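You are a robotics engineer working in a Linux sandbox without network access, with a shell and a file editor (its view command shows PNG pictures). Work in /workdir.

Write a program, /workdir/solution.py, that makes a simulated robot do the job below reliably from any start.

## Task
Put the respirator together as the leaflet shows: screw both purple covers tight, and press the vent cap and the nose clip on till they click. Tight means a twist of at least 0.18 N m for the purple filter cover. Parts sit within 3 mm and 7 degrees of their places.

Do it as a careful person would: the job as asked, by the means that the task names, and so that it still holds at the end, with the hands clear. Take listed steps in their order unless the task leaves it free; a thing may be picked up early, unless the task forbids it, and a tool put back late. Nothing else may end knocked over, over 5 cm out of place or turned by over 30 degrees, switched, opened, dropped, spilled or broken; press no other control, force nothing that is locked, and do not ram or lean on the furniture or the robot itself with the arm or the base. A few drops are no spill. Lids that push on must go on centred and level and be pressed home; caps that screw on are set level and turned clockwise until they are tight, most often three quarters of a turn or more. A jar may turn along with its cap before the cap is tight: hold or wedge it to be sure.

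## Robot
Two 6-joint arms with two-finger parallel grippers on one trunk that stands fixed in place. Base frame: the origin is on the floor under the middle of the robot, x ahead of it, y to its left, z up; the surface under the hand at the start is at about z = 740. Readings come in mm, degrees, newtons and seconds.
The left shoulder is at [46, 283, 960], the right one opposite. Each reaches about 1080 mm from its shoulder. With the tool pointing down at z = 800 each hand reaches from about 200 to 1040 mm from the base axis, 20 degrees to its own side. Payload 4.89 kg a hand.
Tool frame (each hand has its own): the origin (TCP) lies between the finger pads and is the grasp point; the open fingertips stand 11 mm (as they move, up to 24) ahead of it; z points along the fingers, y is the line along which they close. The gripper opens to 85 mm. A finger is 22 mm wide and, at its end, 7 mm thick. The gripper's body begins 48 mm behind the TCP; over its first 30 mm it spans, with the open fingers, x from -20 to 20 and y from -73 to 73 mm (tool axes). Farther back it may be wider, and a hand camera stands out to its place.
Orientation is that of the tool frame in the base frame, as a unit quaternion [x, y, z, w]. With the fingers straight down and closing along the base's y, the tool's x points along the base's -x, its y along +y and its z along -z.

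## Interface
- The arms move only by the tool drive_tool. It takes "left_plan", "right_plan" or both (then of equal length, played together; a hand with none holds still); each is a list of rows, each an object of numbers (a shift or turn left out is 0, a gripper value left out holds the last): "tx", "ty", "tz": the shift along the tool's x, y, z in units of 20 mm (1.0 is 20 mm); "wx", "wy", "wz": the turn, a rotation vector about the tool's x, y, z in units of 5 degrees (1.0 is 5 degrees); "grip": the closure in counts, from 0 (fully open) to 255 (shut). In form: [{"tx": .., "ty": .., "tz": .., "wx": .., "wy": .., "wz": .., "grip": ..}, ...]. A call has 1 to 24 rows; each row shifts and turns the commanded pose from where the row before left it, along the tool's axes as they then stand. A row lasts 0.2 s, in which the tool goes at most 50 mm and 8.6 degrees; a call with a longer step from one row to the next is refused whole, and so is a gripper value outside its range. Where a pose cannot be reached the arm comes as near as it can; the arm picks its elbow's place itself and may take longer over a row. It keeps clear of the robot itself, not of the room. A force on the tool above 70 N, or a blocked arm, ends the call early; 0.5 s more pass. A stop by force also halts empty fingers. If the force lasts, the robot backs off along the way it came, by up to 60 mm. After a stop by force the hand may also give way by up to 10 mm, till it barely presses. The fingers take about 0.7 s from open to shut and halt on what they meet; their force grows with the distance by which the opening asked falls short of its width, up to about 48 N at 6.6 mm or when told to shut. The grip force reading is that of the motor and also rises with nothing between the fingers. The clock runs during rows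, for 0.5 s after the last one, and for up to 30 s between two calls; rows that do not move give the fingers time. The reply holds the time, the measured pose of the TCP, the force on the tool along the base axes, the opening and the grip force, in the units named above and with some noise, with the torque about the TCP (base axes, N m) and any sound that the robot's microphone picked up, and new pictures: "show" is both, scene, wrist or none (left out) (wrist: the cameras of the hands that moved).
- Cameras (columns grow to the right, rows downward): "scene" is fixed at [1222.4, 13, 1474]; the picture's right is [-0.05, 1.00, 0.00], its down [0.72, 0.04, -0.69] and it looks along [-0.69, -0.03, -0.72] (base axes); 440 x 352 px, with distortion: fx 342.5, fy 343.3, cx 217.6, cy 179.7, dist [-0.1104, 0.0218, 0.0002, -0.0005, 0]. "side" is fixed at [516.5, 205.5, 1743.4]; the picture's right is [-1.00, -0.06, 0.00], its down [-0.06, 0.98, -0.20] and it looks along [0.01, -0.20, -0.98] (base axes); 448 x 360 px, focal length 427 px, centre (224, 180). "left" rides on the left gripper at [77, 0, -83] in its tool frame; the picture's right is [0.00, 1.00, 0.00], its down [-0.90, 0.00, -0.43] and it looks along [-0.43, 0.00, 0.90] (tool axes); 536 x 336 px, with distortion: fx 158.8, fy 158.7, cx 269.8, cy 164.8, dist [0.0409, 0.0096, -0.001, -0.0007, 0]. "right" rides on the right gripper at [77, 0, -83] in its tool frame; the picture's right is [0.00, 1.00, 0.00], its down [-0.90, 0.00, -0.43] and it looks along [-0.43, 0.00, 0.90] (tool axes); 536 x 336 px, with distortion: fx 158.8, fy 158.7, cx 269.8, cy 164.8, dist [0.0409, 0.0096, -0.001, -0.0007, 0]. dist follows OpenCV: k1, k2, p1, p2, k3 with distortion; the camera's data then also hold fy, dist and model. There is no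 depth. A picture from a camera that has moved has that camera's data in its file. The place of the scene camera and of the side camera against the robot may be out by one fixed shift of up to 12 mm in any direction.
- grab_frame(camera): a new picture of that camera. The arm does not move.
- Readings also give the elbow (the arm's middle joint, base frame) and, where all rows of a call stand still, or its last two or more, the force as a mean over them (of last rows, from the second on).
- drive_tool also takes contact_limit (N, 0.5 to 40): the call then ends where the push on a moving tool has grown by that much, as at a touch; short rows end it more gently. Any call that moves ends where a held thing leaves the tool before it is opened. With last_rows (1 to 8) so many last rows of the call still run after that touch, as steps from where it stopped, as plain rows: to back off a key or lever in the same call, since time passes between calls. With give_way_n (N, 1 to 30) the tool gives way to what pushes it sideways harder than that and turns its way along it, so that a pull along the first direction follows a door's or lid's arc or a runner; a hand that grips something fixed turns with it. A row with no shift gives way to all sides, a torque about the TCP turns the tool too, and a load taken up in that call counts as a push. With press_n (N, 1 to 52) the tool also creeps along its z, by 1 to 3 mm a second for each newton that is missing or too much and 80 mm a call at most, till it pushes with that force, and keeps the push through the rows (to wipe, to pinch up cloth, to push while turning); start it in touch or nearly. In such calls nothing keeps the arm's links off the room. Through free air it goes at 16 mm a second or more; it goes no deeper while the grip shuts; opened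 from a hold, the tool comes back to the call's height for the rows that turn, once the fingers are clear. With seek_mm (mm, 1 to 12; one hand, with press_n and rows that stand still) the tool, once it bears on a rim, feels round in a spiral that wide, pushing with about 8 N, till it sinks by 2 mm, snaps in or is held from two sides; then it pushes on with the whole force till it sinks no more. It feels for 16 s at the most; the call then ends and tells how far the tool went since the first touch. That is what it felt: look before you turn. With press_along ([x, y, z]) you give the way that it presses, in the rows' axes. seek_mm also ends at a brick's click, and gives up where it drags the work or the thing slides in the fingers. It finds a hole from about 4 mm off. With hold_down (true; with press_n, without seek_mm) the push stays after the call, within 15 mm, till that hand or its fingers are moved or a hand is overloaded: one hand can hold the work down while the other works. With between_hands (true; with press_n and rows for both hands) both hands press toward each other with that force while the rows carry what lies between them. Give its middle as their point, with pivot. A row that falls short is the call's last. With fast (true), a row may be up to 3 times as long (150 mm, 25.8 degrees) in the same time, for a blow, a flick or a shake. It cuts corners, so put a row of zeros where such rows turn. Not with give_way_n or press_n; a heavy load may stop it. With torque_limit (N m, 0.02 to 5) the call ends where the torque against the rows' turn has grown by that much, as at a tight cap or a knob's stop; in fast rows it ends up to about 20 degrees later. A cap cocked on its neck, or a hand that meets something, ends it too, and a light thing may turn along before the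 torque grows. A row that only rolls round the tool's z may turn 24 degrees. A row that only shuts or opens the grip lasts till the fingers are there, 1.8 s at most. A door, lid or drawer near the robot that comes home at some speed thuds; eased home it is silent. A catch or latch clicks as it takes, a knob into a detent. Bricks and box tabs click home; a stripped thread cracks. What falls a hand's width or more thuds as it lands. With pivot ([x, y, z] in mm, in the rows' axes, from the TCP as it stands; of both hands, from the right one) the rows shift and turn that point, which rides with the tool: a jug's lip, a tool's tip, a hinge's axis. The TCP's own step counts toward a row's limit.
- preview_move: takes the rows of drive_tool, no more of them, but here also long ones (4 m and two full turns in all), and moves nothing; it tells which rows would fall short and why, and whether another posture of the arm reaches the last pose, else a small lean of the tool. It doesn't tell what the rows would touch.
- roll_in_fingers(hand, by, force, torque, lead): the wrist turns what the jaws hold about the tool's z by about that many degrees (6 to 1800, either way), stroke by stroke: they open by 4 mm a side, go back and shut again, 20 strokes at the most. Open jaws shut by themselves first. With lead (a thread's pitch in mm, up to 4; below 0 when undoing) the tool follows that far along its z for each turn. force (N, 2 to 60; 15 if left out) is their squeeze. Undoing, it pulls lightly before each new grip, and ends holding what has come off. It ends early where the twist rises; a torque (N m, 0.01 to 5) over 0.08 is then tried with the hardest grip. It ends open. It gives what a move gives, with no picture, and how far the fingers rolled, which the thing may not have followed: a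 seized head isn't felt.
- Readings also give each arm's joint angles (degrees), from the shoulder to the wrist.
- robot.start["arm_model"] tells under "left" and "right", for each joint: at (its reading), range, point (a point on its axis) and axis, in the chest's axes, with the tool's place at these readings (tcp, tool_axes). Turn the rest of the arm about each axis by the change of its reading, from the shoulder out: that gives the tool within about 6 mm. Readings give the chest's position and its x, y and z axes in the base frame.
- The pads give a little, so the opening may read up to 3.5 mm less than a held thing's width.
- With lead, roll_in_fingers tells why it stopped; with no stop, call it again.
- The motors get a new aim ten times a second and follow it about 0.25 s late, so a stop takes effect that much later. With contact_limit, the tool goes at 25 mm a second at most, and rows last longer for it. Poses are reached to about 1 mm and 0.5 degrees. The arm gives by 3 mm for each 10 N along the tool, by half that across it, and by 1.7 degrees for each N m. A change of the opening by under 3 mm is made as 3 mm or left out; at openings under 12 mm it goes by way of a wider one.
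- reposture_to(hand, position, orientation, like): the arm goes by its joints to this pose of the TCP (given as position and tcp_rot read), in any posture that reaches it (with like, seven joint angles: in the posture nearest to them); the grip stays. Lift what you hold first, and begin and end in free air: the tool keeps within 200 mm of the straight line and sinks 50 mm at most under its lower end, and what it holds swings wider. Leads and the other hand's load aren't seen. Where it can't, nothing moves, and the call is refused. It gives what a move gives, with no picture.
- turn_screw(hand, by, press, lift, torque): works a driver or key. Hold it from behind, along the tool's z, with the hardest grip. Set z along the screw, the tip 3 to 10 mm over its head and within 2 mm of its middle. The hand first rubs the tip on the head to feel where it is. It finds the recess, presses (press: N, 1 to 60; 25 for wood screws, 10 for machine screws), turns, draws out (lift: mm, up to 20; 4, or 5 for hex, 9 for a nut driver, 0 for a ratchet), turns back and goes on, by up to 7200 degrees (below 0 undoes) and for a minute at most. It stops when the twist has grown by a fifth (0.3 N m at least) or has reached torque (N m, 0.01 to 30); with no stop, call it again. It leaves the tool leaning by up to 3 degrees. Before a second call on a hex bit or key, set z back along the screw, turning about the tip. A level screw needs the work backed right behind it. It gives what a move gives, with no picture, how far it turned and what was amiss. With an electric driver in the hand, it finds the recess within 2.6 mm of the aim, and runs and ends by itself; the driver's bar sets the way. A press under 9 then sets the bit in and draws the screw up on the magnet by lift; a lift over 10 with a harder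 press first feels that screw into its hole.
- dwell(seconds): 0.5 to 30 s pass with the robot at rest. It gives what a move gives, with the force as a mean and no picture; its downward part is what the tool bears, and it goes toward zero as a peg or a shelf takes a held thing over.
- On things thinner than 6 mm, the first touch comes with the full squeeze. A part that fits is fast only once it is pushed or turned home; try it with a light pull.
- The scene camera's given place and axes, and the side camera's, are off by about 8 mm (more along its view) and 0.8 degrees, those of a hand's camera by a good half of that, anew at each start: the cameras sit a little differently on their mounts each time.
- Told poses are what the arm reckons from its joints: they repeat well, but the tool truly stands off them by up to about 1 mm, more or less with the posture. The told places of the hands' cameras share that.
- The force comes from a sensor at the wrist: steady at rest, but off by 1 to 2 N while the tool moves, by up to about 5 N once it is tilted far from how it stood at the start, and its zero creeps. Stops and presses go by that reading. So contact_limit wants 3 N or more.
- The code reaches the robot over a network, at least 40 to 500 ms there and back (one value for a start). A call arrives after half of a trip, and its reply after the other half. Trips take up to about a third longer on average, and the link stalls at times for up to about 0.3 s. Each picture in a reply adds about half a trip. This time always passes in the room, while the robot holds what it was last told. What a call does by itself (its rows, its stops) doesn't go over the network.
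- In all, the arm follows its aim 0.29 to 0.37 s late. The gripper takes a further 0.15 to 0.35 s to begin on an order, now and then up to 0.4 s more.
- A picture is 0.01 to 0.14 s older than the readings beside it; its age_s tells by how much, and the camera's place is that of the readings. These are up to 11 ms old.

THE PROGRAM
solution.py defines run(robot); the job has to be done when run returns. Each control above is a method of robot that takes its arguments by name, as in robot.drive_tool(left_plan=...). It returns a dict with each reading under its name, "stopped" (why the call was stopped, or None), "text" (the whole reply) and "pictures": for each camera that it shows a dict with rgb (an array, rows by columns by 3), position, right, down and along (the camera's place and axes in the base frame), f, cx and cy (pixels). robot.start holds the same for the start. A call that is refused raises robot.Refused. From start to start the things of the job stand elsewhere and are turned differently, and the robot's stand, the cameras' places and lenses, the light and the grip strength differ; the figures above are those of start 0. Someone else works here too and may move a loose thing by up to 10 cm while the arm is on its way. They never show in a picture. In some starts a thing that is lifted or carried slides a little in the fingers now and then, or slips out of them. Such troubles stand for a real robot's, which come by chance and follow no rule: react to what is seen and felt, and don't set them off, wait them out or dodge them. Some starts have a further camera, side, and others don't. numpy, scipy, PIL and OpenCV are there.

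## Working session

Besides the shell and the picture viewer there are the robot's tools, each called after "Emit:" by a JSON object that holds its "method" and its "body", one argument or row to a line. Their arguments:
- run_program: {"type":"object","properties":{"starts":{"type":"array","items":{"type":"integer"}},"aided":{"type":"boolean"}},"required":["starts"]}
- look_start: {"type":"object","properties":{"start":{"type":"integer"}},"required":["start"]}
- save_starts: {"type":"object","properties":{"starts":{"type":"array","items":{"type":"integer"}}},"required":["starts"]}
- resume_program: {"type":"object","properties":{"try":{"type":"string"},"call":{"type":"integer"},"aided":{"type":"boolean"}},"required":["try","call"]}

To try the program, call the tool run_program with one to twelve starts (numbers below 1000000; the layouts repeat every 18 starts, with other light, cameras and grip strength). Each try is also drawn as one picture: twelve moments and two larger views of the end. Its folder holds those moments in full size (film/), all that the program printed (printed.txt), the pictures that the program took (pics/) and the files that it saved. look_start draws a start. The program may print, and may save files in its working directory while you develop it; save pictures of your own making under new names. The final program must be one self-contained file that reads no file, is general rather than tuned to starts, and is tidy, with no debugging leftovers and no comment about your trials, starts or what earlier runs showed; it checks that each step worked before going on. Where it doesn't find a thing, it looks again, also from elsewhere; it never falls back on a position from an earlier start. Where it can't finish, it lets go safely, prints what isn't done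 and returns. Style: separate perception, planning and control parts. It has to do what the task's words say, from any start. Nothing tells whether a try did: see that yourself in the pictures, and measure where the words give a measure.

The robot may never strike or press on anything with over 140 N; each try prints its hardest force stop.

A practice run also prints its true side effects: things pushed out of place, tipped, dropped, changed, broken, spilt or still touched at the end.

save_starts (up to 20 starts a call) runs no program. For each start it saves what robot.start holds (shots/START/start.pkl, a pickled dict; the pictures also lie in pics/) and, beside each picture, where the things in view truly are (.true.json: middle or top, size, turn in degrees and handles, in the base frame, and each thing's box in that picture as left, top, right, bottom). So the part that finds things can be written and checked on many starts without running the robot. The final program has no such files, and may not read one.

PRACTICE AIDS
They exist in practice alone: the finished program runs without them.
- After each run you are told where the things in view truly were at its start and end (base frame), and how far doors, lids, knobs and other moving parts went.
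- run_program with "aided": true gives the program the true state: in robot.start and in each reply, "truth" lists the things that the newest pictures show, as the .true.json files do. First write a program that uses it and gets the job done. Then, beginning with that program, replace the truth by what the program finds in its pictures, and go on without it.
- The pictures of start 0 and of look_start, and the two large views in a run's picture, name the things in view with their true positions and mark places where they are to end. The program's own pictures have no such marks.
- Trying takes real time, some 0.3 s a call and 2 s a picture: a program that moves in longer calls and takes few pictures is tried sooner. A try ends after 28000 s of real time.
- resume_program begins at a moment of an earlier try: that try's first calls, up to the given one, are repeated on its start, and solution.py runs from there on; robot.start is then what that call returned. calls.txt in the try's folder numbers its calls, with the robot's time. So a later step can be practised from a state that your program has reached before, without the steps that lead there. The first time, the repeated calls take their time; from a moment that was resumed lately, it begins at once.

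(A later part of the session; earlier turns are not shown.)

```bash
cd /workdir; cat dev/e7lib.py | head -80; cat dev/e9.py dev/e10.py; cut -c1-260 runs/012_start0/printed.txt | head -70
```

```text
def pick2(A,kind,near,opening,tipz,shut,width,tag,yaw=135):
    (P,N),judge,h=PART[kind]; R=down(yaw)
    A.go(np.r_[A.aim[0][:2],920]); A.go(np.r_[near,920]-R[:,0]*70,R); A.grip(opening); A.go(np.r_[near,880]-R[:,0]*70,R)
    v=A.look(tag+'_top'); t=min((t for t in A.truth if NAMES[kind] in t['name']),key=lambda t:np.hypot(*(np.array(t['centre'][:2])-near)))
    print(t['centre'],t['yaw']); x=fit([v],P,N,np.r_[t['centre'][:2],749,t['yaw']],judge,(0,1))
    A.go(np.r_[x[:2],880],R); A.go(np.r_[x[:2],749+tipz+tip(width)+8],R); A.go(np.r_[x[:2],749+tipz+tip(width)],R,step=5,say='at part')
    A.look(tag+'_open'); A.grip(shut); A.wait('held'); A.look(tag+'_shut'); z=A.pose()[0][2]-749; off=R.T@np.r_[x[:2]-A.pose()[0][:2],0]; off[1]=0
    A.go(np.r_[x[:2],950],step=30,say='lifted')
    return z,off
def above(A,xy,z,off,R,tag):
    p=np.r_[xy,z]-R@off; A.go(np.r_[p[:2],950],R); A.go(p+[0,0,5],R); A.go(p,R,step=3,say='above'); A.look(tag+'_above'); return p
def mask(A,tag,R):
    A.go(np.r_[643,-133,950]-R[:,0]*70,R); v=A.look(tag+'_mask')
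    return fit([v],*rounded(149.4,159.4,20.4,16),[642,-132,749,138],plate_judge,(0,1,3),far_only=True)
def done(A,m,tag):
    A.go(np.r_[A.aim[0][:2],930],step=20,say='clear'); A.go(np.r_[m[:2],910]-A.aim[1][:,0]*60); A.look(tag+'_done'); print([(t['name'],t['centre'],t['yaw'],t['tilt'],t['foot_top_z']) for t in A.truth if t['centre'][2]>780 and t['name']!='leaflet'])
def run(robot):
    A=Arm(robot,'right',MOUNT)
    def st(): print('    ',[(t['name'],t['centre'],t['yaw'],t['tilt'],t['foot_top_z']) for t in robot.grab_frame(camera='right')['truth'] if t['centre'][2]>780 and ('cover' in t['name'] or 'mask' in t['name'])])
    def call(say,rows,**k): A.last=robot.drive_tool(right_plan=rows,**k); A.say(say)
    for stroke in range(5):
        for i in range(2 if stroke==0 else 5):
            call('turn',[dict(wz=2)]*5+[{}],press_n=5,torque_limit=0.25); st()
            if A.last['stopped']: break
        if A.last['stopped']: break
        call('open',[dict(grip=counts(78))]); call('back',[dict(wz=-4)]*12+[dict(wz=-2)]); call('shut',[dict(grip=255)]); st()
    A.wait('rest'); A.look('end')
def run(robot):
    A=Arm(robot,'right',MOUNT)
    def st(): print('    ',[(t['name'],t['centre'],t['yaw'],t['tilt'],t['foot_top_z']) for t in robot.grab_frame(camera='right')['truth'] if t['centre'][2]>780 and ('cover' in t['name'] or 'mask' in t['name'])])
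    def call(say,rows,**k): A.last=robot.drive_tool(right_plan=rows,**k); A.say(say+' '+str(A.last['right_joint angles'][-1]))
    for i in range(30):
        call('turn',[dict(wz=.3),dict(wz=.3),{},{}],press_n=18)
        if i%2: st()
        if abs(A.last['right_moment'][2])>1.5: break
    print(A.last['text'])
turn 43.0: t=561.1 p=[608.5, -101.0, 848.8] F=[-0.2, -0.3, -0.1] M=[0.28, -0.38, 0.14] w=65.5 g=45.4 
turn 45.2: t=562.6 p=[608.5, -101.0, 848.7] F=[-0.1, -0.8, 0.0] M=[0.31, -0.36, 0.22] w=65.5 g=45.4 
     [('respirator mask', [643.0, -132.0, 789.0], 138.0, 0, [749.0, 829.0]), ('purple filter cover', [609.0, -102.0, 843.0], -154.0, 0, [823.0, 864.0])]
turn 46.9: t=564.5 p=[608.5, -101.0, 848.7] F=[0.4, -0.4, 0.2] M=[0.17, 0.04, 0.25] w=65.5 g=45.3 
turn 48.9: t=566.0 p=[608.6, -101.0, 848.7] F=[-1.0, -1.4, 1.3] M=[0.26, 0.04, 0.34] w=65.5 g=44.8 
     [('respirator mask', [643.0, -132.0, 789.0], 138.0, 0, [749.0, 829.0]), ('purple filter cover', [609.0, -102.0, 843.0], -157.0, 0, [823.0, 864.0])]
turn 50.6: t=567.9 p=[608.6, -100.9, 848.7] F=[-3.2, -2.7, 2.0] M=[0.64, 0.03, 0.26] w=65.5 g=44.3 
turn 53.0: t=569.7 p=[608.5, -100.6, 848.7] F=[-3.9, -1.4, 0.7] M=[0.11, -0.4, 0.19] w=65.5 g=45.2 
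     [('respirator mask', [642.0, -132.0, 789.0], 137.0, 0, [749.0, 829.0]), ('purple filter cover', [608.0, -101.0, 843.0], -160.0, 0, [823.0, 864.0])]
turn 54.9: t=571.6 p=[608.1, -100.5, 848.6] F=[-0.3, 2.9, -0.5] M=[0.05, -0.47, 0.4] w=65.5 g=44.4 
turn 56.9: t=573.1 p=[608.3, -100.6, 848.6] F=[1.4, 0.5, 1.1] M=[-0.56, 0.49, 0.35] w=65.5 g=45.1 
     [('respirator mask', [641.0, -133.0, 789.0], 136.0, 0, [749.0, 829.0]), ('purple filter cover', [608.0, -101.0, 843.0], -164.0, 0, [823.0, 864.0])]
turn 58.9: t=575.0 p=[608.3, -100.5, 848.7] F=[-3.8, 2.3, 2.6] M=[0.04, -0.1, 0.33] w=65.5 g=44.6 
turn 60.9: t=576.5 p=[608.0, -100.7, 848.8] F=[2.6, 3.2, -0.1] M=[0.1, 0.23, 0.25] w=65.5 g=44.9 
     [('respirator mask', [640.0, -134.0, 789.0], 134.0, 0, [749.0, 829.0]), ('purple filter cover', [608.0, -101.0, 843.0], -167.0, 0, [823.0, 864.0])]
turn 63.0: t=578.4 p=[608.5, -100.5, 848.7] F=[0.9, 2.2, 0.0] M=[0.09, -0.64, 0.58] w=65.2 g=44.3 
turn 65.0: t=579.9 p=[609.1, -100.9, 848.6] F=[1.7, 1.1, 1.2] M=[-0.82, 0.19, 0.31] w=65.2 g=44.5 
     [('respirator mask', [640.0, -136.0, 789.0], 132.0, 0, [749.0, 829.0]), ('purple filter cover', [609.0, -101.0, 843.0], -171.0, 0, [823.0, 864.0])]
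turn 67.4: t=582.0 p=[608.2, -100.8, 848.3] F=[-3.7, -0.7, -0.6] M=[0.0, -0.36, -0.11] w=65.2 g=44.1 
turn 69.6: t=583.5 p=[607.7, -100.6, 848.3] F=[-1.7, 2.3, 0.0] M=[0.27, -0.58, -0.06] w=65.2 g=44.7 
     [('respirator mask', [636.0, -137.0, 789.0], 128.0, 0, [749.0, 829.0]), ('purple filter cover', [608.0, -101.0, 843.0], -175.0, 0, [823.0, 864.0])]
turn 71.8: t=585.6 p=[607.7, -100.3, 848.6] F=[-1.6, 1.8, -0.1] M=[0.0, -0.56, -0.04] w=65.2 g=44.1 
turn 73.0: t=587.1 p=[608.4, -100.4, 848.7] F=[1.6, 3.0, 0.2] M=[-0.02, -0.26, 0.31] w=65.2 g=44.1 
     [('respirator mask', [634.0, -139.0, 789.0], 124.0, 0, [749.0, 829.0]), ('purple filter cover', [608.0, -101.0, 843.0], -179.0, 0, [823.0, 864.0])]
```

```bash
cd /workdir; for r in 007 008 009 010 011 013; do echo == $r; cut -c1-200 runs/${r}_start0/printed.txt | grep -v "^  *\[" | head -42; done; cat dev/e7.py dev/e8.py
```

```text
== 007
   fit [ 642.53 -131.82  749.    137.87] 133 of 196 0.06
grip: t=248.0 p=[692.5, -182.2, 930.2] F=[-0.4, 0.2, -0.2] M=[-0.04, -0.07, -0.02] w=0.0 g=36.8 
touch clip err [-0.1  0.3  4. ]: t=253.3 p=[611.6, -165.6, 848.0] F=[-0.5, 0.3, 1.4] M=[-0.03, -0.1, -0.01] w=0.0 g=36.6 stopped in row 10 (right hand): the force on the tool changed by as much as was
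push err [0.  0.4 1.7]: t=254.4 p=[611.7, -165.5, 847.9] F=[-1.2, -0.2, 5.3] M=[0.0, -0.1, -0.01] w=0.0 g=37.8 
push err [0.3 0.5 3.4]: t=255.5 p=[612.0, -165.4, 847.8] F=[-2.2, -0.1, 9.8] M=[-0.05, -0.1, -0.01] w=0.0 g=38.1 
push err [0.4 0.5 5.2]: t=256.6 p=[612.1, -165.4, 847.8] F=[-0.2, -0.6, 11.7] M=[0.02, -0.08, -0.01] w=0.0 g=37.8 
push err [0.4 0.4 7. ]: t=257.8 p=[612.1, -165.5, 847.8] F=[-1.0, 1.3, 16.1] M=[0.01, -0.06, -0.01] w=0.0 g=37.5 
push err [0.5 0.4 8.8]: t=258.9 p=[612.2, -165.5, 847.8] F=[-2.6, -1.2, 20.8] M=[-0.02, -0.05, 0.0] w=0.0 g=38.1 
push err [ 0.5  0.4 10.6]: t=260.0 p=[612.2, -165.5, 847.8] F=[-3.2, -1.6, 23.0] M=[-0.02, -0.03, 0.0] w=0.0 g=37.6 
push err [ 0.5  0.4 12.3]: t=261.1 p=[612.2, -165.5, 847.7] F=[-4.3, -1.8, 27.7] M=[-0.06, 0.01, 0.01] w=0.0 g=38.1 
push err [ 0.6  0.5 14. ]: t=262.3 p=[612.3, -165.4, 847.6] F=[-5.4, -2.0, 32.3] M=[-0.08, 0.01, 0.02] w=0.0 g=38.2 
push err [ 0.5  0.5 14.9]: t=263.4 p=[612.2, -165.4, 846.7] F=[-7.2, -2.7, 34.9] M=[-0.08, 0.11, 0.01] w=0.0 g=38.2 heard: snap
push err [ 0.6  0.5 16.7]: t=264.6 p=[612.3, -165.4, 846.7] F=[-9.8, -3.2, 39.8] M=[-0.08, 0.18, 0.0] w=0.0 g=38.0 
ease err [-0.4  0.2 -0.7]: t=265.8 p=[611.3, -165.7, 859.3] F=[-0.7, -0.1, -0.6] M=[0.01, -0.1, -0.03] w=0.0 g=37.0 
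clear err [-0.2  0.1  0.5]: t=267.3 p=[611.4, -165.7, 900.5] F=[-0.1, 0.3, -0.2] M=[-0.04, -0.02, -0.01] w=0.0 g=36.6 
[('respirator mask', [644.0, -133.0, 789.0], 0, [749.0, 829.0]), ('blue valve disc', [609.0, -102.0, 822.0], 0, [817.0, 828.0]), ('blue valve disc', [678.0, -94.0, 824.0], 0, [819.0, 830.0]), ('silver
grip: t=274.5 p=[435.5, -111.5, 899.3] F=[-0.1, 0.1, 0.6] M=[-0.01, -0.01, -0.01] w=60.1 g=0.1 
at ring err [0.1 0.2 0.2]: t=277.6 p=[436.2, -111.0, 778.4] F=[-0.7, -0.1, 0.8] M=[0.02, -0.09, 0.0] w=60.1 g=0.2 
grip: t=281.6 p=[436.1, -111.1, 778.5] F=[-1.0, -0.3, 0.4] M=[0.05, -0.14, 0.0] w=47.9 g=1.5 
held: t=283.0 p=[436.1, -111.1, 778.5] F=[-0.9, -0.1, 0.4] M=[0.03, -0.12, -0.01] w=47.9 g=0.5 
[{'name': 'orange sealing ring', 'centre': [649.0, 100.0, 759.0], 'size': [51.0, 51.0, 5.0], 'yaw': -135.0, 'tilt': 0, 'foot_top_z': [757.0, 762.0]}, {'name': 'orange sealing ring', 'centre': [437.0, 
down err [0.4 0.3 4.6]: t=289.2 p=[436.6, -110.9, 782.7] F=[-2.4, -0.3, 14.2] M=[-0.17, 0.07, -0.01] w=48.2 g=2.6 
grip: t=290.6 p=[437.0, -110.2, 783.4] F=[-2.0, -0.1, 16.3] M=[-0.13, 0.13, -0.01] w=43.9 g=2.6 
held: t=291.8 p=[437.0, -110.2, 783.4] F=[-2.1, 0.1, 16.3] M=[-0.16, 0.14, 0.0] w=43.9 g=2.2 
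[{'name': 'orange sealing ring', 'centre': [649.0, 100.0, 759.0], 'size': [51.0, 51.0, 5.0], 'yaw': -135.0, 'tilt': 0, 'foot_top_z': [757.0, 762.0]}, {'name': 'orange sealing ring', 'centre': [436.0, 
down err [0.4 0.5 5.6]: t=297.9 p=[436.6, -110.7, 783.4] F=[-3.5, -1.1, 16.9] M=[-0.18, 0.11, -0.03] w=43.9 g=3.5 
grip: t=299.4 p=[436.5, -110.6, 783.9] F=[-1.6, 0.7, 16.3] M=[-0.03, 0.05, -0.03] w=41.8 g=2.6 
held: t=300.7 p=[436.5, -110.7, 783.9] F=[-1.5, 0.6, 16.4] M=[0.01, 0.08, -0.03] w=41.8 g=2.2 
[{'name': 'orange sealing ring', 'centre': [649.0, 100.0, 759.0], 'size': [51.0, 51.0, 5.0], 'yaw': -135.0, 'tilt': 0, 'foot_top_z': [757.0, 762.0]}, {'name': 'orange sealing ring', 'centre': [436.0, 
down err [0.4 0.6 6.1]: t=306.8 p=[436.6, -110.6, 783.9] F=[-3.9, -1.7, 16.6] M=[-0.05, 0.02, -0.01] w=42.1 g=5.0 
grip: t=308.6 p=[436.4, -110.3, 784.7] F=[-1.3, -0.2, 2.1] M=[0.02, -0.17, -0.01] w=36.7 g=0.5 stopped in row 1 (right hand): the held thing left the tool; the commanded pose is now the measured one
held: t=309.8 p=[436.4, -110.3, 784.7] F=[-1.0, 0.0, 1.2] M=[0.0, -0.16, -0.03] w=36.7 g=0.8 
[{'name': 'orange sealing ring', 'centre': [649.0, 100.0, 759.0], 'size': [51.0, 51.0, 5.0], 'yaw': -135.0, 'tilt': 0, 'foot_top_z': [757.0, 762.0]}, {'name': 'orange sealing ring', 'centre': [436.0, 
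down err [-0.2 -0.2  0.2]: t=316.1 p=[436.2, -110.6, 784.4] F=[-0.8, 0.6, 2.0] M=[-0.07, -0.14, 0.0] w=37.1 g=0.3 
grip: t=317.8 p=[436.2, -110.6, 784.4] F=[-0.5, 0.3, 0.7] M=[-0.05, -0.08, -0.01] w=60.1 g=0.0 
[{'name': 'orange sealing ring', 'centre': [649.0, 100.0, 759.0], 'size': [51.0, 51.0, 5.0], 'yaw': -135.0, 'tilt': 0, 'foot_top_z': [757.0, 762.0]}, {'name': 'orange sealing ring', 'centre': [436.0, 
== 008
[([437.0, -112.0, 759.0], [51.0, 51.0, 5.0], 0, [757.0, 762.0])]
   fit [ 435.94 -111.33  749.      0.  ] 74 of 72 0.17
grip: t=92.8 p=[485.5, -160.8, 870.5] F=[0.4, 0.1, -0.1] M=[-0.01, 0.04, -0.01] w=60.1 g=0.2 
at ring err [-0.  -0.2 -0.1]: t=96.5 p=[435.9, -111.5, 777.8] F=[-0.6, 0.2, 0.6] M=[-0.03, -0.1, 0.02] w=60.1 g=0.1 
grip: t=98.2 p=[435.8, -111.6, 778.1] F=[-0.8, -0.2, 0.6] M=[-0.01, -0.07, 0.0] w=43.2 g=1.1 
held: t=99.4 p=[435.8, -111.5, 778.1] F=[-1.1, -0.3, 0.5] M=[-0.01, -0.11, 0.0] w=43.2 g=1.5 
[([436.0, -112.0, 771.0], [51.0, 51.0, 5.0], 1, [768.0, 774.0])]
down err [-0.2  0.2  0.3]: t=106.3 p=[435.6, -111.2, 778.1] F=[-0.3, 0.1, 0.6] M=[-0.03, -0.03, -0.01] w=43.2 g=1.0 
grip: t=107.8 p=[435.6, -111.2, 778.0] F=[-0.4, 0.3, 0.2] M=[-0.05, -0.07, 0.0] w=60.1 g=0.0 
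[([436.0, -112.0, 759.0], [51.0, 51.0, 5.0], 0, [757.0, 762.0])]
   fit [ 435.38 -111.69  749.      0.  ] 74 of 72 0.12
grip: t=113.0 p=[485.4, -160.4, 870.0] F=[-0.9, 0.5, -0.1] M=[-0.07, -0.11, -0.03] w=60.1 g=0.0 
at ring err [ 0.1 -0.3  0.6]: t=116.7 p=[435.5, -112.0, 779.0] F=[-0.5, 0.3, 0.6] M=[-0.05, -0.07, 0.0] w=60.1 g=0.1 
grip: t=118.4 p=[435.4, -112.0, 779.3] F=[-0.5, 0.4, 1.8] M=[-0.07, -0.05, -0.02] w=40.7 g=2.1 
held: t=119.7 p=[435.4, -112.0, 779.3] F=[-0.4, 0.3, 1.8] M=[-0.04, -0.05, -0.02] w=40.7 g=1.8 
[([436.0, -113.0, 771.0], [51.0, 51.0, 5.0], 0, [768.0, 773.0])]
down err [ 0.2 -0.2  0.5]: t=126.5 p=[435.6, -112.0, 779.0] F=[-0.2, 0.6, 0.8] M=[-0.06, -0.05, 0.02] w=40.7 g=1.6 
grip: t=128.1 p=[435.5, -112.0, 777.8] F=[-0.5, 0.3, 0.7] M=[-0.04, -0.08, 0.01] w=60.5 g=0.0 
[([436.0, -113.0, 759.0], [51.0, 51.0, 5.0], 0, [757.0, 762.0])]
   fit [ 435.09 -112.12  749.      0.  ] 74 of 72 0.19
grip: t=133.3 p=[485.1, -161.1, 870.4] F=[-1.0, 0.7, -0.2] M=[-0.11, -0.14, -0.02] w=60.5 g=0.1 
at ring err [ 0.4  0.  -0.4]: t=137.0 p=[435.5, -112.1, 778.7] F=[-0.3, 0.4, 0.5] M=[-0.07, -0.06, 0.0] w=60.5 g=0.1 
grip: t=138.7 p=[435.4, -112.2, 779.1] F=[-0.7, 0.1, 2.2] M=[-0.05, -0.04, 0.0] w=33.5 g=6.0 
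held: t=140.0 p=[435.4, -112.2, 779.1] F=[-1.1, 0.0, 2.7] M=[-0.03, -0.09, -0.01] w=33.5 g=6.0 
[([436.0, -113.0, 771.0], [51.0, 51.0, 5.0], 0, [768.0, 773.0])]
down err [0.2 0.2 0.5]: t=146.8 p=[435.3, -111.9, 779.3] F=[-0.9, 0.2, 1.8] M=[-0.02, -0.15, 0.0] w=33.5 g=5.5 
grip: t=148.5 p=[435.3, -112.0, 778.1] F=[-0.8, 0.3, 0.5] M=[-0.04, -0.13, 0.0] w=60.5 g=0.1 
[([436.0, -112.0, 759.0], [51.0, 51.0, 5.0], 0, [757.0, 762.0])]
   fit [ 434.85 -111.84  749.      0.  ] 74 of 72 0.16
grip: t=154.0 p=[485.8, -160.5, 869.2] F=[-1.0, 0.5, 0.1] M=[-0.09, -0.16, -0.01] w=25.2 g=0.1 
at wall err [ 0.   0.  -0.6]: t=158.3 p=[447.6, -99.1, 781.6] F=[-0.7, 0.2, 0.9] M=[-0.03, -0.12, 0.0] w=25.2 g=0.1 
grip: t=161.5 p=[447.6, -99.1, 781.7] F=[-0.9, 0.2, 0.7] M=[-0.04, -0.13, 0.0] w=12.2 g=0.4 
held: t=162.8 p=[447.7, -99.1, 781.7] F=[-0.8, 0.2, 1.2] M=[-0.04, -0.12, -0.01] w=12.2 g=0.3 
[([434.0, -113.0, 772.0], [51.0, 51.0, 5.0], 0, [769.0, 774.0])]
down err [0.3 0.1 0.1]: t=169.5 p=[447.8, -99.0, 782.0] F=[-0.9, 0.6, 0.5] M=[-0.09, -0.16, -0.02] w=12.2 g=0.9 
grip: t=170.9 p=[447.8, -99.0, 782.0] F=[-0.8, 0.4, 0.4] M=[-0.06, -0.14, -0.02] w=25.2 g=0.0 
[([435.0, -113.0, 759.0], [51.0, 51.0, 5.0], 0, [757.0, 762.0])]
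   fit [ 433.38 -112.39  749.      0.  ] 74 of 72 0.15
== 009
grip: t=325.2 p=[486.0, -162.1, 920.1] F=[-0.6, 0.8, 0.2] M=[-0.11, -0.08, -0.01] w=63.4 g=0.0 
[436.0, -113.0, 759.0] -135.0
   fit [ 434.37 -111.92  749.   -135.  ] 74 of 72 0.1
at part err [-0.1  0.   0. ]: t=332.4 p=[434.3, -111.9, 781.3] F=[-0.5, 0.2, 0.5] M=[-0.04, -0.08, 0.0] w=63.4 g=0.0 
grip: t=335.7 p=[434.3, -111.5, 784.0] F=[-1.0, -0.4, 7.1] M=[-0.07, 0.08, -0.03] w=42.1 g=0.7 
held: t=337.0 p=[434.3, -111.5, 784.0] F=[-1.1, -0.2, 7.2] M=[-0.1, 0.06, -0.01] w=42.1 g=0.2 
lifted err [-0.2  0.1 -0.2]: t=340.7 p=[434.2, -111.8, 949.8] F=[-0.4, 0.4, 0.1] M=[-0.06, -0.07, -0.02] w=42.1 g=0.1 
   fit [ 642.43 -131.85  749.    137.89] 135 of 196 0.07
above err [ 0.   0.4 -0.3]: t=348.5 p=[608.1, -100.4, 861.7] F=[-0.5, 0.3, 0.6] M=[-0.05, -0.07, 0.0] w=42.1 g=0.0 
insert err [-0.1  0.4  0.7]: t=354.6 p=[608.0, -100.4, 850.7] F=[-0.2, 0.1, 1.0] M=[-0.02, -0.04, -0.01] w=42.1 g=0.3 stopped in row 12 (right hand): the force on the tool changed by as much as was as
   bottom at 74.70000000000005
rest: t=355.8 p=[608.0, -101.4, 851.0] F=[-0.6, 0.5, 0.1] M=[-0.07, -0.07, -0.03] w=42.1 g=0.1 
grip: t=361.0 p=[608.0, -101.3, 852.1] F=[-0.7, 0.1, 0.1] M=[-0.02, -0.12, -0.02] w=58.0 g=0.1 
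clear err [-0.9 -0.5  0.9]: t=362.8 p=[607.1, -101.4, 930.9] F=[-0.6, -0.1, -0.2] M=[0.01, -0.09, -0.03] w=58.0 g=0.1 
[('respirator mask', [644.0, -133.0, 789.0], 138.0, 0, [749.0, 829.0]), ('blue valve disc', [609.0, -102.0, 822.0], 27.0, 0, [817.0, 828.0]), ('silver vent cap', [678.0, -94.0, 824.0], 53.0, 0, [813.0
grip: t=371.0 p=[389.2, -220.0, 920.1] F=[-0.1, 0.1, 0.3] M=[0.0, -0.02, -0.02] w=69.8 g=0.1 
[340.0, -170.0, 762.0] 132.0
   fit [ 339.16 -169.99  749.    132.  ] 74 of 72 0.21
at part err [-0.2 -0.  -0.3]: t=377.8 p=[339.0, -170.0, 784.3] F=[0.0, 0.2, 0.5] M=[-0.04, -0.02, 0.0] w=69.8 g=0.0 
grip: t=381.2 p=[339.2, -169.9, 784.5] F=[-0.2, -0.1, 0.1] M=[0.02, -0.07, 0.01] w=51.8 g=17.4 
held: t=382.4 p=[339.3, -169.9, 784.5] F=[-0.3, -0.2, 1.4] M=[-0.03, 0.06, -0.01] w=51.8 g=17.9 
lifted err [-0.1 -0.1  0. ]: t=386.1 p=[339.1, -170.1, 950.0] F=[-0.8, 0.3, -1.3] M=[-0.04, -0.12, -0.03] w=51.8 g=17.8 
   fit [ 642.45 -131.87  749.    137.87] 136 of 196 0.07
above err [-0.2 -0.  -0.2]: t=394.5 p=[608.1, -101.0, 870.3] F=[0.3, 0.0, 0.2] M=[0.0, 0.02, -0.01] w=51.8 g=18.2 
insert err [-0.2  0.1 12.8]: t=399.3 p=[608.1, -100.9, 860.3] F=[0.1, 0.3, -0.8] M=[0.03, -0.17, 0.04] w=51.8 g=17.3 stopped in row 13 (right hand): the force on the tool changed by as much as was ask
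   bottom at 75.79999999999995
rest: t=400.5 p=[608.1, -100.9, 860.3] F=[-0.3, -0.3, -2.1] M=[0.1, -0.12, -0.01] w=51.8 g=17.5 
grip: t=403.6 p=[608.4, -100.9, 861.4] F=[0.0, 0.0, 0.2] M=[-0.02, -0.01, 0.0] w=61.9 g=0.0 
clear err [-0.3  0.2  0.2]: t=405.4 p=[608.0, -100.8, 930.2] F=[-0.5, 0.0, -0.5] M=[-0.01, -0.07, -0.03] w=61.9 g=0.0 
[('respirator mask', [644.0, -133.0, 789.0], 138.0, 0, [749.0, 829.0]), ('blue valve disc', [609.0, -102.0, 822.0], 27.0, 0, [817.0, 828.0]), ('grey filter cartridge', [609.0, -102.0, 838.0], 132.0, 0
grip: t=413.5 p=[447.3, -256.9, 920.3] F=[0.0, 0.7, 0.1] M=[-0.07, -0.01, -0.03] w=59.0 g=0.1 
[398.0, -207.0, 759.0] -135.0
   fit [ 397.27 -206.42  749.   -135.  ] 74 of 72 0.34
at part err [-0.2  0.1  0.1]: t=420.4 p=[397.1, -206.3, 779.9] F=[0.0, 0.0, 0.3] M=[0.01, -0.02, -0.02] w=59.0 g=0.1 
grip: t=423.8 p=[397.1, -206.3, 780.0] F=[0.0, -0.2, 0.5] M=[0.02, -0.02, -0.02] w=46.1 g=17.3 
held: t=425.0 p=[397.1, -206.3, 780.0] F=[-0.2, 0.0, 0.7] M=[0.01, -0.05, -0.02] w=46.1 g=16.7 
lifted err [-0.7  0.   0.4]: t=428.8 p=[396.6, -206.4, 950.4] F=[-0.5, 0.5, -0.5] M=[-0.08, -0.09, -0.04] w=46.1 g=17.1 
   fit [ 642.28 -131.76  749.    137.88] 134 of 196 0.09
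above err [-0.3  0.3 -0.1]: t=436.9 p=[607.7, -100.5, 879.9] F=[-0.9, -0.3, 0.3] M=[0.04, -0.13, -0.02] w=46.1 g=16.8 
insert err [ 0.3  0.3 13.9]: t=441.9 p=[608.3, -100.5, 870.9] F=[-0.2, 0.2, 0.2] M=[-0.04, -0.04, -0.02] w=46.1 g=16.3 stopped in row 13 (right hand): the force on the tool changed by as much as was a
   bottom at 98.89999999999998
rest: t=443.2 p=[608.3, -100.6, 871.2] F=[-0.2, -0.1, 0.0] M=[-0.01, -0.03, -0.03] w=46.1 g=16.7 
== 010
grip: t=325.2 p=[486.0, -161.9, 920.4] F=[-0.6, 0.8, 0.0] M=[-0.1, -0.09, -0.01] w=63.4 g=0.0 
[436.0, -113.0, 759.0] -135.0
   fit [ 434.62 -112.27  749.   -135.  ] 74 of 72 0.1
at part err [ 0.3 -0.1 -0.1]: t=332.2 p=[434.9, -112.4, 777.6] F=[-0.2, 0.1, 0.5] M=[-0.03, -0.03, 0.0] w=63.4 g=0.0 
grip: t=335.4 p=[434.7, -112.4, 777.8] F=[-0.5, 0.3, 0.8] M=[-0.05, -0.03, 0.01] w=43.6 g=1.9 
held: t=336.6 p=[434.7, -112.4, 777.8] F=[-0.8, 0.2, 0.6] M=[-0.04, -0.07, 0.0] w=43.6 g=1.3 
lifted err [-0.4 -0.  -0.6]: t=340.4 p=[434.2, -112.3, 949.4] F=[-0.6, 0.0, -0.6] M=[-0.03, -0.09, -0.02] w=43.6 g=1.0 
   fit [ 642.5  -131.78  749.    137.89] 136 of 196 0.06
above err [ 0.4 -0.4  0.3]: t=348.3 p=[608.9, -101.4, 856.1] F=[-0.5, 0.2, 0.5] M=[-0.02, -0.08, 0.01] w=43.6 g=1.1 
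insert err [-0.6 -0.4  7. ]: t=352.4 p=[607.9, -101.4, 850.8] F=[0.0, 0.6, 1.2] M=[-0.04, -0.01, -0.02] w=43.2 g=0.1 stopped in row 9 (right hand): the force on the tool changed by as much as was aske
   bottom at 81.0
rest: t=353.7 p=[608.0, -101.4, 850.8] F=[-0.5, 0.1, 1.1] M=[-0.02, -0.07, -0.02] w=43.2 g=0.0 
grip: t=357.9 p=[608.0, -101.4, 850.8] F=[-0.1, 0.2, 0.3] M=[-0.03, -0.04, -0.02] w=58.0 g=0.1 
clear err [-0.5 -0.1 -0.5]: t=361.3 p=[607.9, -101.3, 929.5] F=[-0.6, 0.0, -0.1] M=[0.0, -0.09, -0.03] w=58.0 g=0.2 
[('respirator mask', [644.0, -133.0, 789.0], 138.0, 0, [749.0, 829.0]), ('blue valve disc', [609.0, -102.0, 822.0], 27.0, 0, [817.0, 828.0]), ('orange sealing ring', [609.0, -102.0, 819.0], -135.0, 0,
grip: t=369.4 p=[389.3, -219.7, 919.0] F=[0.2, 0.1, 0.2] M=[-0.01, 0.01, 0.0] w=69.8 g=0.0 
[340.0, -170.0, 762.0] 132.0
   fit [ 339.55 -170.05  749.    132.  ] 74 of 72 0.28
at part err [ 0.1  0.3 -0.7]: t=376.1 p=[339.6, -169.7, 783.9] F=[-0.8, 0.1, 0.3] M=[0.0, -0.11, 0.0] w=69.8 g=0.0 
grip: t=379.2 p=[339.6, -169.7, 784.3] F=[-0.7, 0.3, 0.3] M=[0.01, -0.1, 0.0] w=51.8 g=17.0 
held: t=380.5 p=[339.6, -169.7, 784.3] F=[-0.6, 0.2, 0.2] M=[0.01, -0.08, 0.0] w=51.8 g=17.7 
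lifted err [-0.   0.3  0. ]: t=384.1 p=[339.5, -169.7, 950.0] F=[-0.3, -0.2, -0.7] M=[0.03, -0.05, -0.02] w=51.8 g=17.0 
   fit [ 642.53 -131.82  749.    137.91] 136 of 196 0.08
above err [0.1 0.2 0.3]: t=392.5 p=[608.4, -100.7, 870.6] F=[-0.1, 0.0, -0.2] M=[-0.01, -0.01, -0.02] w=51.8 g=18.2 
insert err [ 0.3  0.2 13.5]: t=397.3 p=[608.6, -100.7, 860.8] F=[0.6, 0.3, 0.3] M=[-0.03, 0.03, -0.02] w=51.8 g=17.4 stopped in row 13 (right hand): the force on the tool changed by as much as was ask
   bottom at 76.5
rest: t=398.5 p=[608.6, -100.7, 860.8] F=[-0.1, 0.1, -0.1] M=[0.02, -0.02, -0.03] w=51.8 g=17.1 
push err [0.3 0.2 1.5]: t=401.3 p=[608.6, -100.7, 860.8] F=[-0.3, -0.2, 2.8] M=[0.0, -0.01, 0.0] w=51.8 g=17.3 
   bottom at 76.5
push err [0.3 0.1 0.6]: t=402.5 p=[608.9, -100.6, 859.9] F=[-0.6, -0.4, 3.9] M=[0.01, -0.03, -0.02] w=51.8 g=17.6 
   bottom at 75.60000000000002
push err [0.4 0.3 1.2]: t=403.6 p=[609.0, -100.4, 859.0] F=[-0.9, -0.5, 6.1] M=[0.0, -0.01, 0.0] w=51.8 g=17.7 
   bottom at 74.70000000000005
push err [0.7 0.  2. ]: t=404.7 p=[609.3, -100.7, 858.3] F=[-1.5, -1.2, 7.2] M=[0.03, -0.02, -0.01] w=51.8 g=17.4 
   bottom at 74.0
push err [ 0.4 -0.1  2.4]: t=405.9 p=[609.0, -100.8, 857.2] F=[0.5, -0.5, 7.6] M=[-0.03, -0.02, -0.01] w=51.8 g=17.7 
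   bottom at 72.90000000000009
grip: t=408.6 p=[608.6, -100.6, 858.6] F=[-0.5, 0.3, 0.0] M=[-0.06, -0.08, -0.03] w=61.9 g=0.0 
clear err [-0.9 -0.1  1. ]: t=410.3 p=[608.2, -100.9, 931.0] F=[-0.4, 0.1, -0.4] M=[-0.02, -0.08, -0.03] w=61.9 g=0.0 
[('respirator mask', [644.0, -133.0, 789.0], 138.0, 0, [749.0, 829.0]), ('blue valve disc', [609.0, -102.0, 822.0], 27.0, 0, [817.0, 828.0]), ('orange sealing ring', [609.0, -102.0, 819.0], -135.0, 0,
grip: t=418.6 p=[447.8, -255.9, 920.1] F=[0.1, 0.3, -0.1] M=[-0.05, 0.0, -0.01] w=59.0 g=0.1 
[398.0, -207.0, 759.0] -135.0
== 011
turn: t=497.3 p=[608.1, -101.0, 859.9] F=[-1.3, -0.6, 4.6] M=[0.01, -0.02, 0.04] w=64.8 g=18.3 
turn: t=499.8 p=[608.4, -101.1, 859.6] F=[-1.6, 0.0, 4.9] M=[-0.08, -0.06, 0.01] w=64.8 g=18.2 
open: t=502.1 p=[608.4, -101.1, 859.6] F=[-0.4, 0.3, 0.3] M=[-0.03, -0.07, -0.02] w=77.0 g=0.0 
back: t=505.6 p=[608.1, -100.9, 857.7] F=[-0.2, 0.0, -0.2] M=[0.01, -0.04, -0.01] w=77.0 g=0.1 
shut: t=507.9 p=[608.0, -100.9, 858.0] F=[-0.1, 0.1, 0.2] M=[-0.01, -0.02, -0.02] w=65.2 g=47.3 
turn: t=510.3 p=[608.2, -100.9, 857.6] F=[-0.8, -0.6, 4.9] M=[0.01, 0.04, 0.02] w=65.2 g=47.3 
turn: t=512.8 p=[608.3, -101.0, 857.2] F=[-1.4, -0.4, 4.6] M=[0.0, -0.08, 0.01] w=65.2 g=47.3 
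turn: t=515.4 p=[608.3, -101.0, 856.8] F=[-1.1, -0.2, 4.2] M=[-0.02, -0.03, 0.03] w=65.2 g=47.6 
turn: t=517.9 p=[608.2, -101.1, 856.4] F=[-1.1, -3.3, 4.8] M=[0.01, 0.01, 0.01] w=65.2 g=46.6 
turn: t=520.4 p=[608.0, -101.2, 855.9] F=[-2.2, -2.3, 6.4] M=[-0.09, 0.22, 0.03] w=65.2 g=47.4 
open: t=522.7 p=[608.0, -101.2, 855.9] F=[0.2, 0.8, 0.0] M=[-0.11, 0.03, 0.0] w=78.1 g=0.0 
back: t=526.2 p=[608.0, -101.0, 853.9] F=[-0.2, 0.6, -0.1] M=[-0.08, -0.03, -0.02] w=78.1 g=0.1 
shut: t=528.6 p=[608.1, -100.8, 854.3] F=[-0.4, 0.5, -0.1] M=[-0.08, -0.08, -0.05] w=65.5 g=47.5 
turn: t=531.1 p=[608.2, -100.8, 853.9] F=[-1.4, -0.6, 4.7] M=[-0.03, -0.01, 0.01] w=65.5 g=47.5 
turn: t=533.6 p=[608.3, -100.9, 853.5] F=[-1.8, -1.1, 6.1] M=[0.26, 0.13, -0.02] w=65.5 g=47.0 
turn: t=536.2 p=[608.6, -100.8, 853.0] F=[-0.5, 0.1, 4.2] M=[-0.1, 0.26, 0.01] w=65.5 g=47.4 
turn: t=538.7 p=[608.6, -100.8, 852.6] F=[-0.7, 0.1, 4.5] M=[-0.09, 0.19, 0.02] w=65.5 g=47.3 
turn: t=541.2 p=[608.3, -101.0, 852.3] F=[-0.9, -0.5, 4.2] M=[0.21, 0.24, 0.01] w=65.5 g=47.3 
open: t=543.5 p=[608.3, -101.0, 852.3] F=[-0.4, 0.5, -0.1] M=[-0.06, -0.09, -0.02] w=77.8 g=0.1 
back: t=547.0 p=[607.6, -100.6, 849.5] F=[0.0, 0.2, -0.2] M=[-0.03, -0.01, -0.03] w=77.8 g=0.1 
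shut: t=549.2 p=[607.9, -100.6, 850.4] F=[-1.0, 0.4, -0.2] M=[-0.06, -0.45, 0.01] w=65.5 g=47.6 
turn: t=551.7 p=[608.2, -100.7, 849.9] F=[-1.3, 0.2, 4.6] M=[-0.25, -0.07, 0.01] w=65.5 g=47.5 
turn: t=554.3 p=[608.5, -100.8, 849.5] F=[1.4, 1.2, 3.3] M=[-0.49, -0.1, 0.02] w=65.5 g=47.9 
turn: t=556.3 p=[608.5, -101.0, 849.0] F=[0.4, 0.4, -0.6] M=[0.17, -0.37, -0.24] w=65.5 g=45.5 stopped in row 5 (right hand): the torque grew by the amount asked; the commanded pose is now the measure
rest: t=557.9 p=[608.5, -101.0, 849.0] F=[1.0, -0.1, 0.0] M=[0.22, -0.18, -0.07] w=65.5 g=45.6 
== 013
turn 16.0: t=556.4 p=[608.4, -100.8, 849.2] F=[-1.5, -0.9, 17.2] M=[-0.26, 0.06, 0.0] w=65.5 g=47.5 
turn 19.1: t=558.1 p=[608.5, -100.8, 849.2] F=[-5.8, -2.8, 20.0] M=[0.0, -0.09, -0.02] w=65.5 g=47.6 
turn 22.0: t=560.2 p=[608.5, -100.8, 849.1] F=[-2.7, -1.5, 16.8] M=[-0.02, -0.14, 0.01] w=65.5 g=47.6 
turn 25.0: t=561.9 p=[608.5, -100.8, 849.1] F=[-3.0, -1.7, 19.1] M=[-0.05, -0.14, 0.02] w=65.5 g=47.5 
turn 28.0: t=564.0 p=[608.5, -100.8, 849.0] F=[-2.1, -1.5, 19.4] M=[-0.1, 0.12, 0.03] w=65.5 g=47.8 
turn 30.9: t=565.7 p=[608.5, -100.8, 849.0] F=[-2.2, -1.3, 17.5] M=[-0.22, -0.01, 0.03] w=65.5 g=47.6 
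turn 34.0: t=567.8 p=[608.5, -100.9, 848.9] F=[-2.0, -1.5, 19.1] M=[-0.07, 0.12, 0.06] w=65.5 g=47.5 
turn 37.0: t=569.5 p=[608.6, -100.9, 848.9] F=[-2.2, -1.5, 18.3] M=[-0.21, -0.11, 0.12] w=65.5 g=47.7 
turn 39.6: t=571.6 p=[608.6, -100.9, 848.8] F=[-2.5, -1.8, 17.0] M=[-0.03, -0.17, 0.23] w=65.5 g=47.9 
turn 42.4: t=573.3 p=[608.7, -100.8, 848.6] F=[-1.6, -1.5, 16.2] M=[-0.02, -0.13, 0.26] w=65.5 g=47.8 
turn 45.4: t=575.4 p=[608.5, -101.1, 848.1] F=[-1.4, -1.0, 16.3] M=[-0.22, -0.06, 0.32] w=65.5 g=46.5 
turn 48.5: t=577.2 p=[608.7, -101.1, 847.4] F=[-2.7, -1.2, 17.2] M=[-0.09, -0.1, 0.29] w=65.5 g=46.4 
turn 51.4: t=579.3 p=[609.0, -101.3, 846.5] F=[-1.9, -4.3, 15.5] M=[0.03, -0.4, 0.4] w=65.5 g=45.1 
turn 53.9: t=581.0 p=[609.1, -101.3, 846.4] F=[-2.4, -4.7, 17.5] M=[-0.2, -0.11, 0.6] w=65.5 g=44.4 
turn 57.0: t=583.3 p=[609.0, -101.3, 846.1] F=[-4.3, -5.5, 19.5] M=[-0.09, -0.18, 0.55] w=65.5 g=45.1 
turn 59.8: t=585.1 p=[608.9, -101.1, 846.1] F=[-3.9, -5.6, 20.5] M=[-0.06, 0.27, 0.77] w=65.2 g=44.3 
turn 62.6: t=587.2 p=[609.0, -101.2, 845.7] F=[-1.3, -4.9, 19.4] M=[-0.34, 0.71, 0.75] w=65.2 g=44.9 
turn 65.2: t=588.9 p=[608.6, -101.1, 845.2] F=[0.1, -4.0, 14.8] M=[0.08, -0.14, 1.01] w=65.2 g=45.1 
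turn 68.1: t=591.0 p=[608.5, -101.0, 844.9] F=[-0.3, -1.7, 17.7] M=[-0.3, 0.59, 1.1] w=65.2 g=45.8 
turn 70.7: t=592.7 p=[608.5, -101.0, 844.5] F=[-0.9, -1.5, 15.0] M=[-0.17, -0.26, 1.26] w=65.2 g=46.2 
turn 73.6: t=594.8 p=[608.8, -101.0, 844.1] F=[-2.5, -2.5, 21.3] M=[-0.22, 0.58, 1.15] w=65.5 g=46.3 
turn 77.3: t=596.5 p=[608.3, -100.3, 843.2] F=[-5.8, -2.5, 17.6] M=[-0.03, -0.28, 1.03] w=65.5 g=47.6 
turn 80.5: t=598.5 p=[608.5, -100.4, 842.3] F=[-2.6, -2.3, 18.1] M=[-0.11, 0.06, 0.79] w=65.9 g=47.9 
turn 83.6: t=600.2 p=[608.5, -100.4, 841.5] F=[-2.1, -2.4, 17.9] M=[-0.05, 0.05, 0.78] w=65.9 g=47.6 
turn 87.1: t=602.4 p=[608.3, -100.4, 840.1] F=[-1.7, -2.1, 17.8] M=[-0.06, 0.13, 0.62] w=65.5 g=47.9 
turn 90.2: t=604.1 p=[608.5, -100.2, 839.4] F=[-1.1, -0.6, 16.7] M=[-0.21, 0.12, 0.48] w=65.2 g=46.5 
turn 92.6: t=606.1 p=[608.4, -100.2, 838.6] F=[-1.7, -1.2, 18.7] M=[-0.23, 0.29, 0.83] w=64.8 g=44.9 
turn 95.1: t=607.9 p=[608.5, -100.3, 838.1] F=[-0.6, 0.7, 15.3] M=[-0.05, -0.21, 1.1] w=64.8 g=44.1 
turn 97.9: t=610.0 p=[608.5, -100.4, 837.4] F=[-1.2, -2.8, 17.0] M=[0.04, 0.1, 1.26] w=65.2 g=43.6 
turn 100.8: t=611.7 p=[608.6, -100.1, 836.8] F=[-1.2, -0.7, 18.0] M=[-0.34, 0.33, 1.21] w=65.2 g=44.7 
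time: 611.7
left_position: [399.7, 549.8, 1150.8]
left_tcp_rot: [0.0, 1.0, 0.0, 0.0]
left_ft_force: [0.1, -0.2, 0.2]
left_mean force: [0.3, -0.19, 0.08]
left_moment: [0.01, 0.01, 0.0]
left_gripper_width: 85.3
left_grip_force: 0.1
left_joint angles: [-42.5, -21.0, 0.0, 105.7, 84.7, 90.0, -42.5]
left_elbow: [-47.0, 312.0, 1357.1]
right_position: [608.6, -100.1, 836.8]
right_tcp_rot: [0.66, 0.751, 0.0, 0.005]
def pick2(A,kind,near,opening,tipz,shut,width,tag,yaw=135):
    (P,N),judge,h=PART[kind]; R=down(yaw)
    A.go(np.r_[A.aim[0][:2],920]); A.go(np.r_[near,920]-R[:,0]*70,R); A.grip(opening); A.go(np.r_[near,880]-R[:,0]*70,R)
    v=A.look(tag+'_top'); t=min((t for t in A.truth if NAMES[kind] in t['name']),key=lambda t:np.hypot(*(np.array(t['centre'][:2])-near)))
    print(t['centre'],t['yaw']); x=fit([v],P,N,np.r_[t['centre'][:2],749,t['yaw']],judge,(0,1))
    A.go(np.r_[x[:2],880],R); A.go(np.r_[x[:2],749+tipz+tip(width)+8],R); A.go(np.r_[x[:2],749+tipz+tip(width)],R,step=5,say='at part')
    A.look(tag+'_open'); A.grip(shut); A.wait('held'); A.look(tag+'_shut'); z=A.pose()[0][2]-749; off=R.T@np.r_[x[:2]-A.pose()[0][:2],0]; off[1]=0
    A.go(np.r_[x[:2],950],step=30,say='lifted')
    return z,off
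def above(A,xy,z,off,R,tag):
    p=np.r_[xy,z]-R@off; A.go(np.r_[p[:2],950],R); A.go(p+[0,0,5],R); A.go(p,R,step=3,say='above'); A.look(tag+'_above'); return p
def mask(A,tag,R):
    A.go(np.r_[643,-133,950]-R[:,0]*70,R); v=A.look(tag+'_mask')
    return fit([v],*rounded(149.4,159.4,20.4,16),[642,-132,749,138],plate_judge,(0,1,3),far_only=True)
def done(A,m,tag):
    A.go(np.r_[A.aim[0][:2],930],step=20,say='clear'); A.go(np.r_[m[:2],910]-A.aim[1][:,0]*60); A.look(tag+'_done'); print([(t['name'],t['centre'],t['yaw'],t['tilt'],t['foot_top_z']) for t in A.truth if t['centre'][2]>780 and t['name']!='leaflet'])
def run(robot):
    A=Arm(robot,'right',MOUNT); R=down(135)
    tag='r1'; z,off=pick2(A,'ring',np.array([437,-112]),62,10,42,42,tag); m=mask(A,tag,R); p=above(A,seat(m,(46,0)),749+80+6+z-8,off,R,tag)
    A.go(p-[0,0,12],R,step=1,contact_limit=4,say='insert'); print('   bottom at',A.pose()[0][2]-z+8-749); A.wait('rest'); A.look(tag+'_in'); A.rel([0,0,.5]); A.grip(58); done(A,m,tag)
    tag='cart'; z,off=pick2(A,'cart',np.array([340,-170]),70,15,49,52,tag); m=mask(A,tag,R); p=above(A,seat(m,(46,0)),749+80+6+z,off,R,tag)
    A.go(p-[0,0,23],R,step=1,contact_limit=4,say='insert'); print('   bottom at',A.pose()[0][2]-z-749); A.wait('rest'); A.look(tag+'_in'); A.grip(62); done(A,m,tag)
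    tag='disc'; z,off=pick2(A,'disc',np.array([398,-207]),60,9,43,46,tag); m=mask(A,tag,R); p=above(A,seat(m,(46,0)),749+108+z-8,off,R,tag)
    A.go(p-[0,0,23],R,step=1,contact_limit=4,say='insert'); print('   bottom at',A.pose()[0][2]-z+8-749); A.wait('rest'); A.look(tag+'_in'); A.grip(56); done(A,m,tag)
def run(robot):
    A=Arm(robot,'right',MOUNT); R=down(135)
    tag='r1'; z,off=pick2(A,'ring',np.array([437,-112]),62,6.5,43,43,tag); m=mask(A,tag,R); p=above(A,seat(m,(46,0)),749+80+6+z-8,off,R,tag)
    A.go(p-[0,0,12],R,step=1,contact_limit=4,say='insert'); print('   bottom at',A.pose()[0][2]-z+8-749); A.wait('rest'); A.look(tag+'_in'); A.rel([0,0,.5]); A.grip(58); A.look(tag+'_free'); done(A,m,tag)
    tag='cart'; z,off=pick2(A,'cart',np.array([340,-170]),70,15,49,52,tag); m=mask(A,tag,R); p=above(A,seat(m,(46,0)),749+80+6+z,off,R,tag)
    A.go(p-[0,0,23],R,step=1,contact_limit=4,say='insert'); print('   bottom at',A.pose()[0][2]-z-749); A.wait('rest'); A.look(tag+'_in')
    for i in range(5): A.rel([0,0,-1.5],say='push'); print('   bottom at',A.pose()[0][2]-z-749)
    A.rel([0,0,5]); A.grip(62); done(A,m,tag)
    tag='disc'; z,off=pick2(A,'disc',np.array([398,-207]),60,9,43,46,tag); m=mask(A,tag,R); p=above(A,seat(m,(46,0)),749+108+z-8,off,R,tag)
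    A.go(p-[0,0,23],R,step=1,contact_limit=4,say='insert'); print('   bottom at',A.pose()[0][2]-z+8-749); A.wait('rest'); A.look(tag+'_in'); A.grip(56); done(A,m,tag)
    tag='cover'; z,off=pick2(A,'cover',np.array([489,-278]),85,14,62,66,tag); m=mask(A,tag,R); p=above(A,seat(m,(46,0)),749+112+z,off,R,tag)
    A.go(p-[0,0,26],R,step=2,contact_limit=4,say='insert'); A.rel([0,0,-20],step=1,contact_limit=4,say='insert'); print('   bottom at',A.pose()[0][2]-z-749); A.wait('rest'); A.look(tag+'_in'); print(z,[(t['name'],t['centre'],t['yaw'],t['tilt'],t['foot_top_z']) for t in A.truth if t['centre'][2]>780 and t['name']!='leaflet'])
    print(A.last['text'])
```

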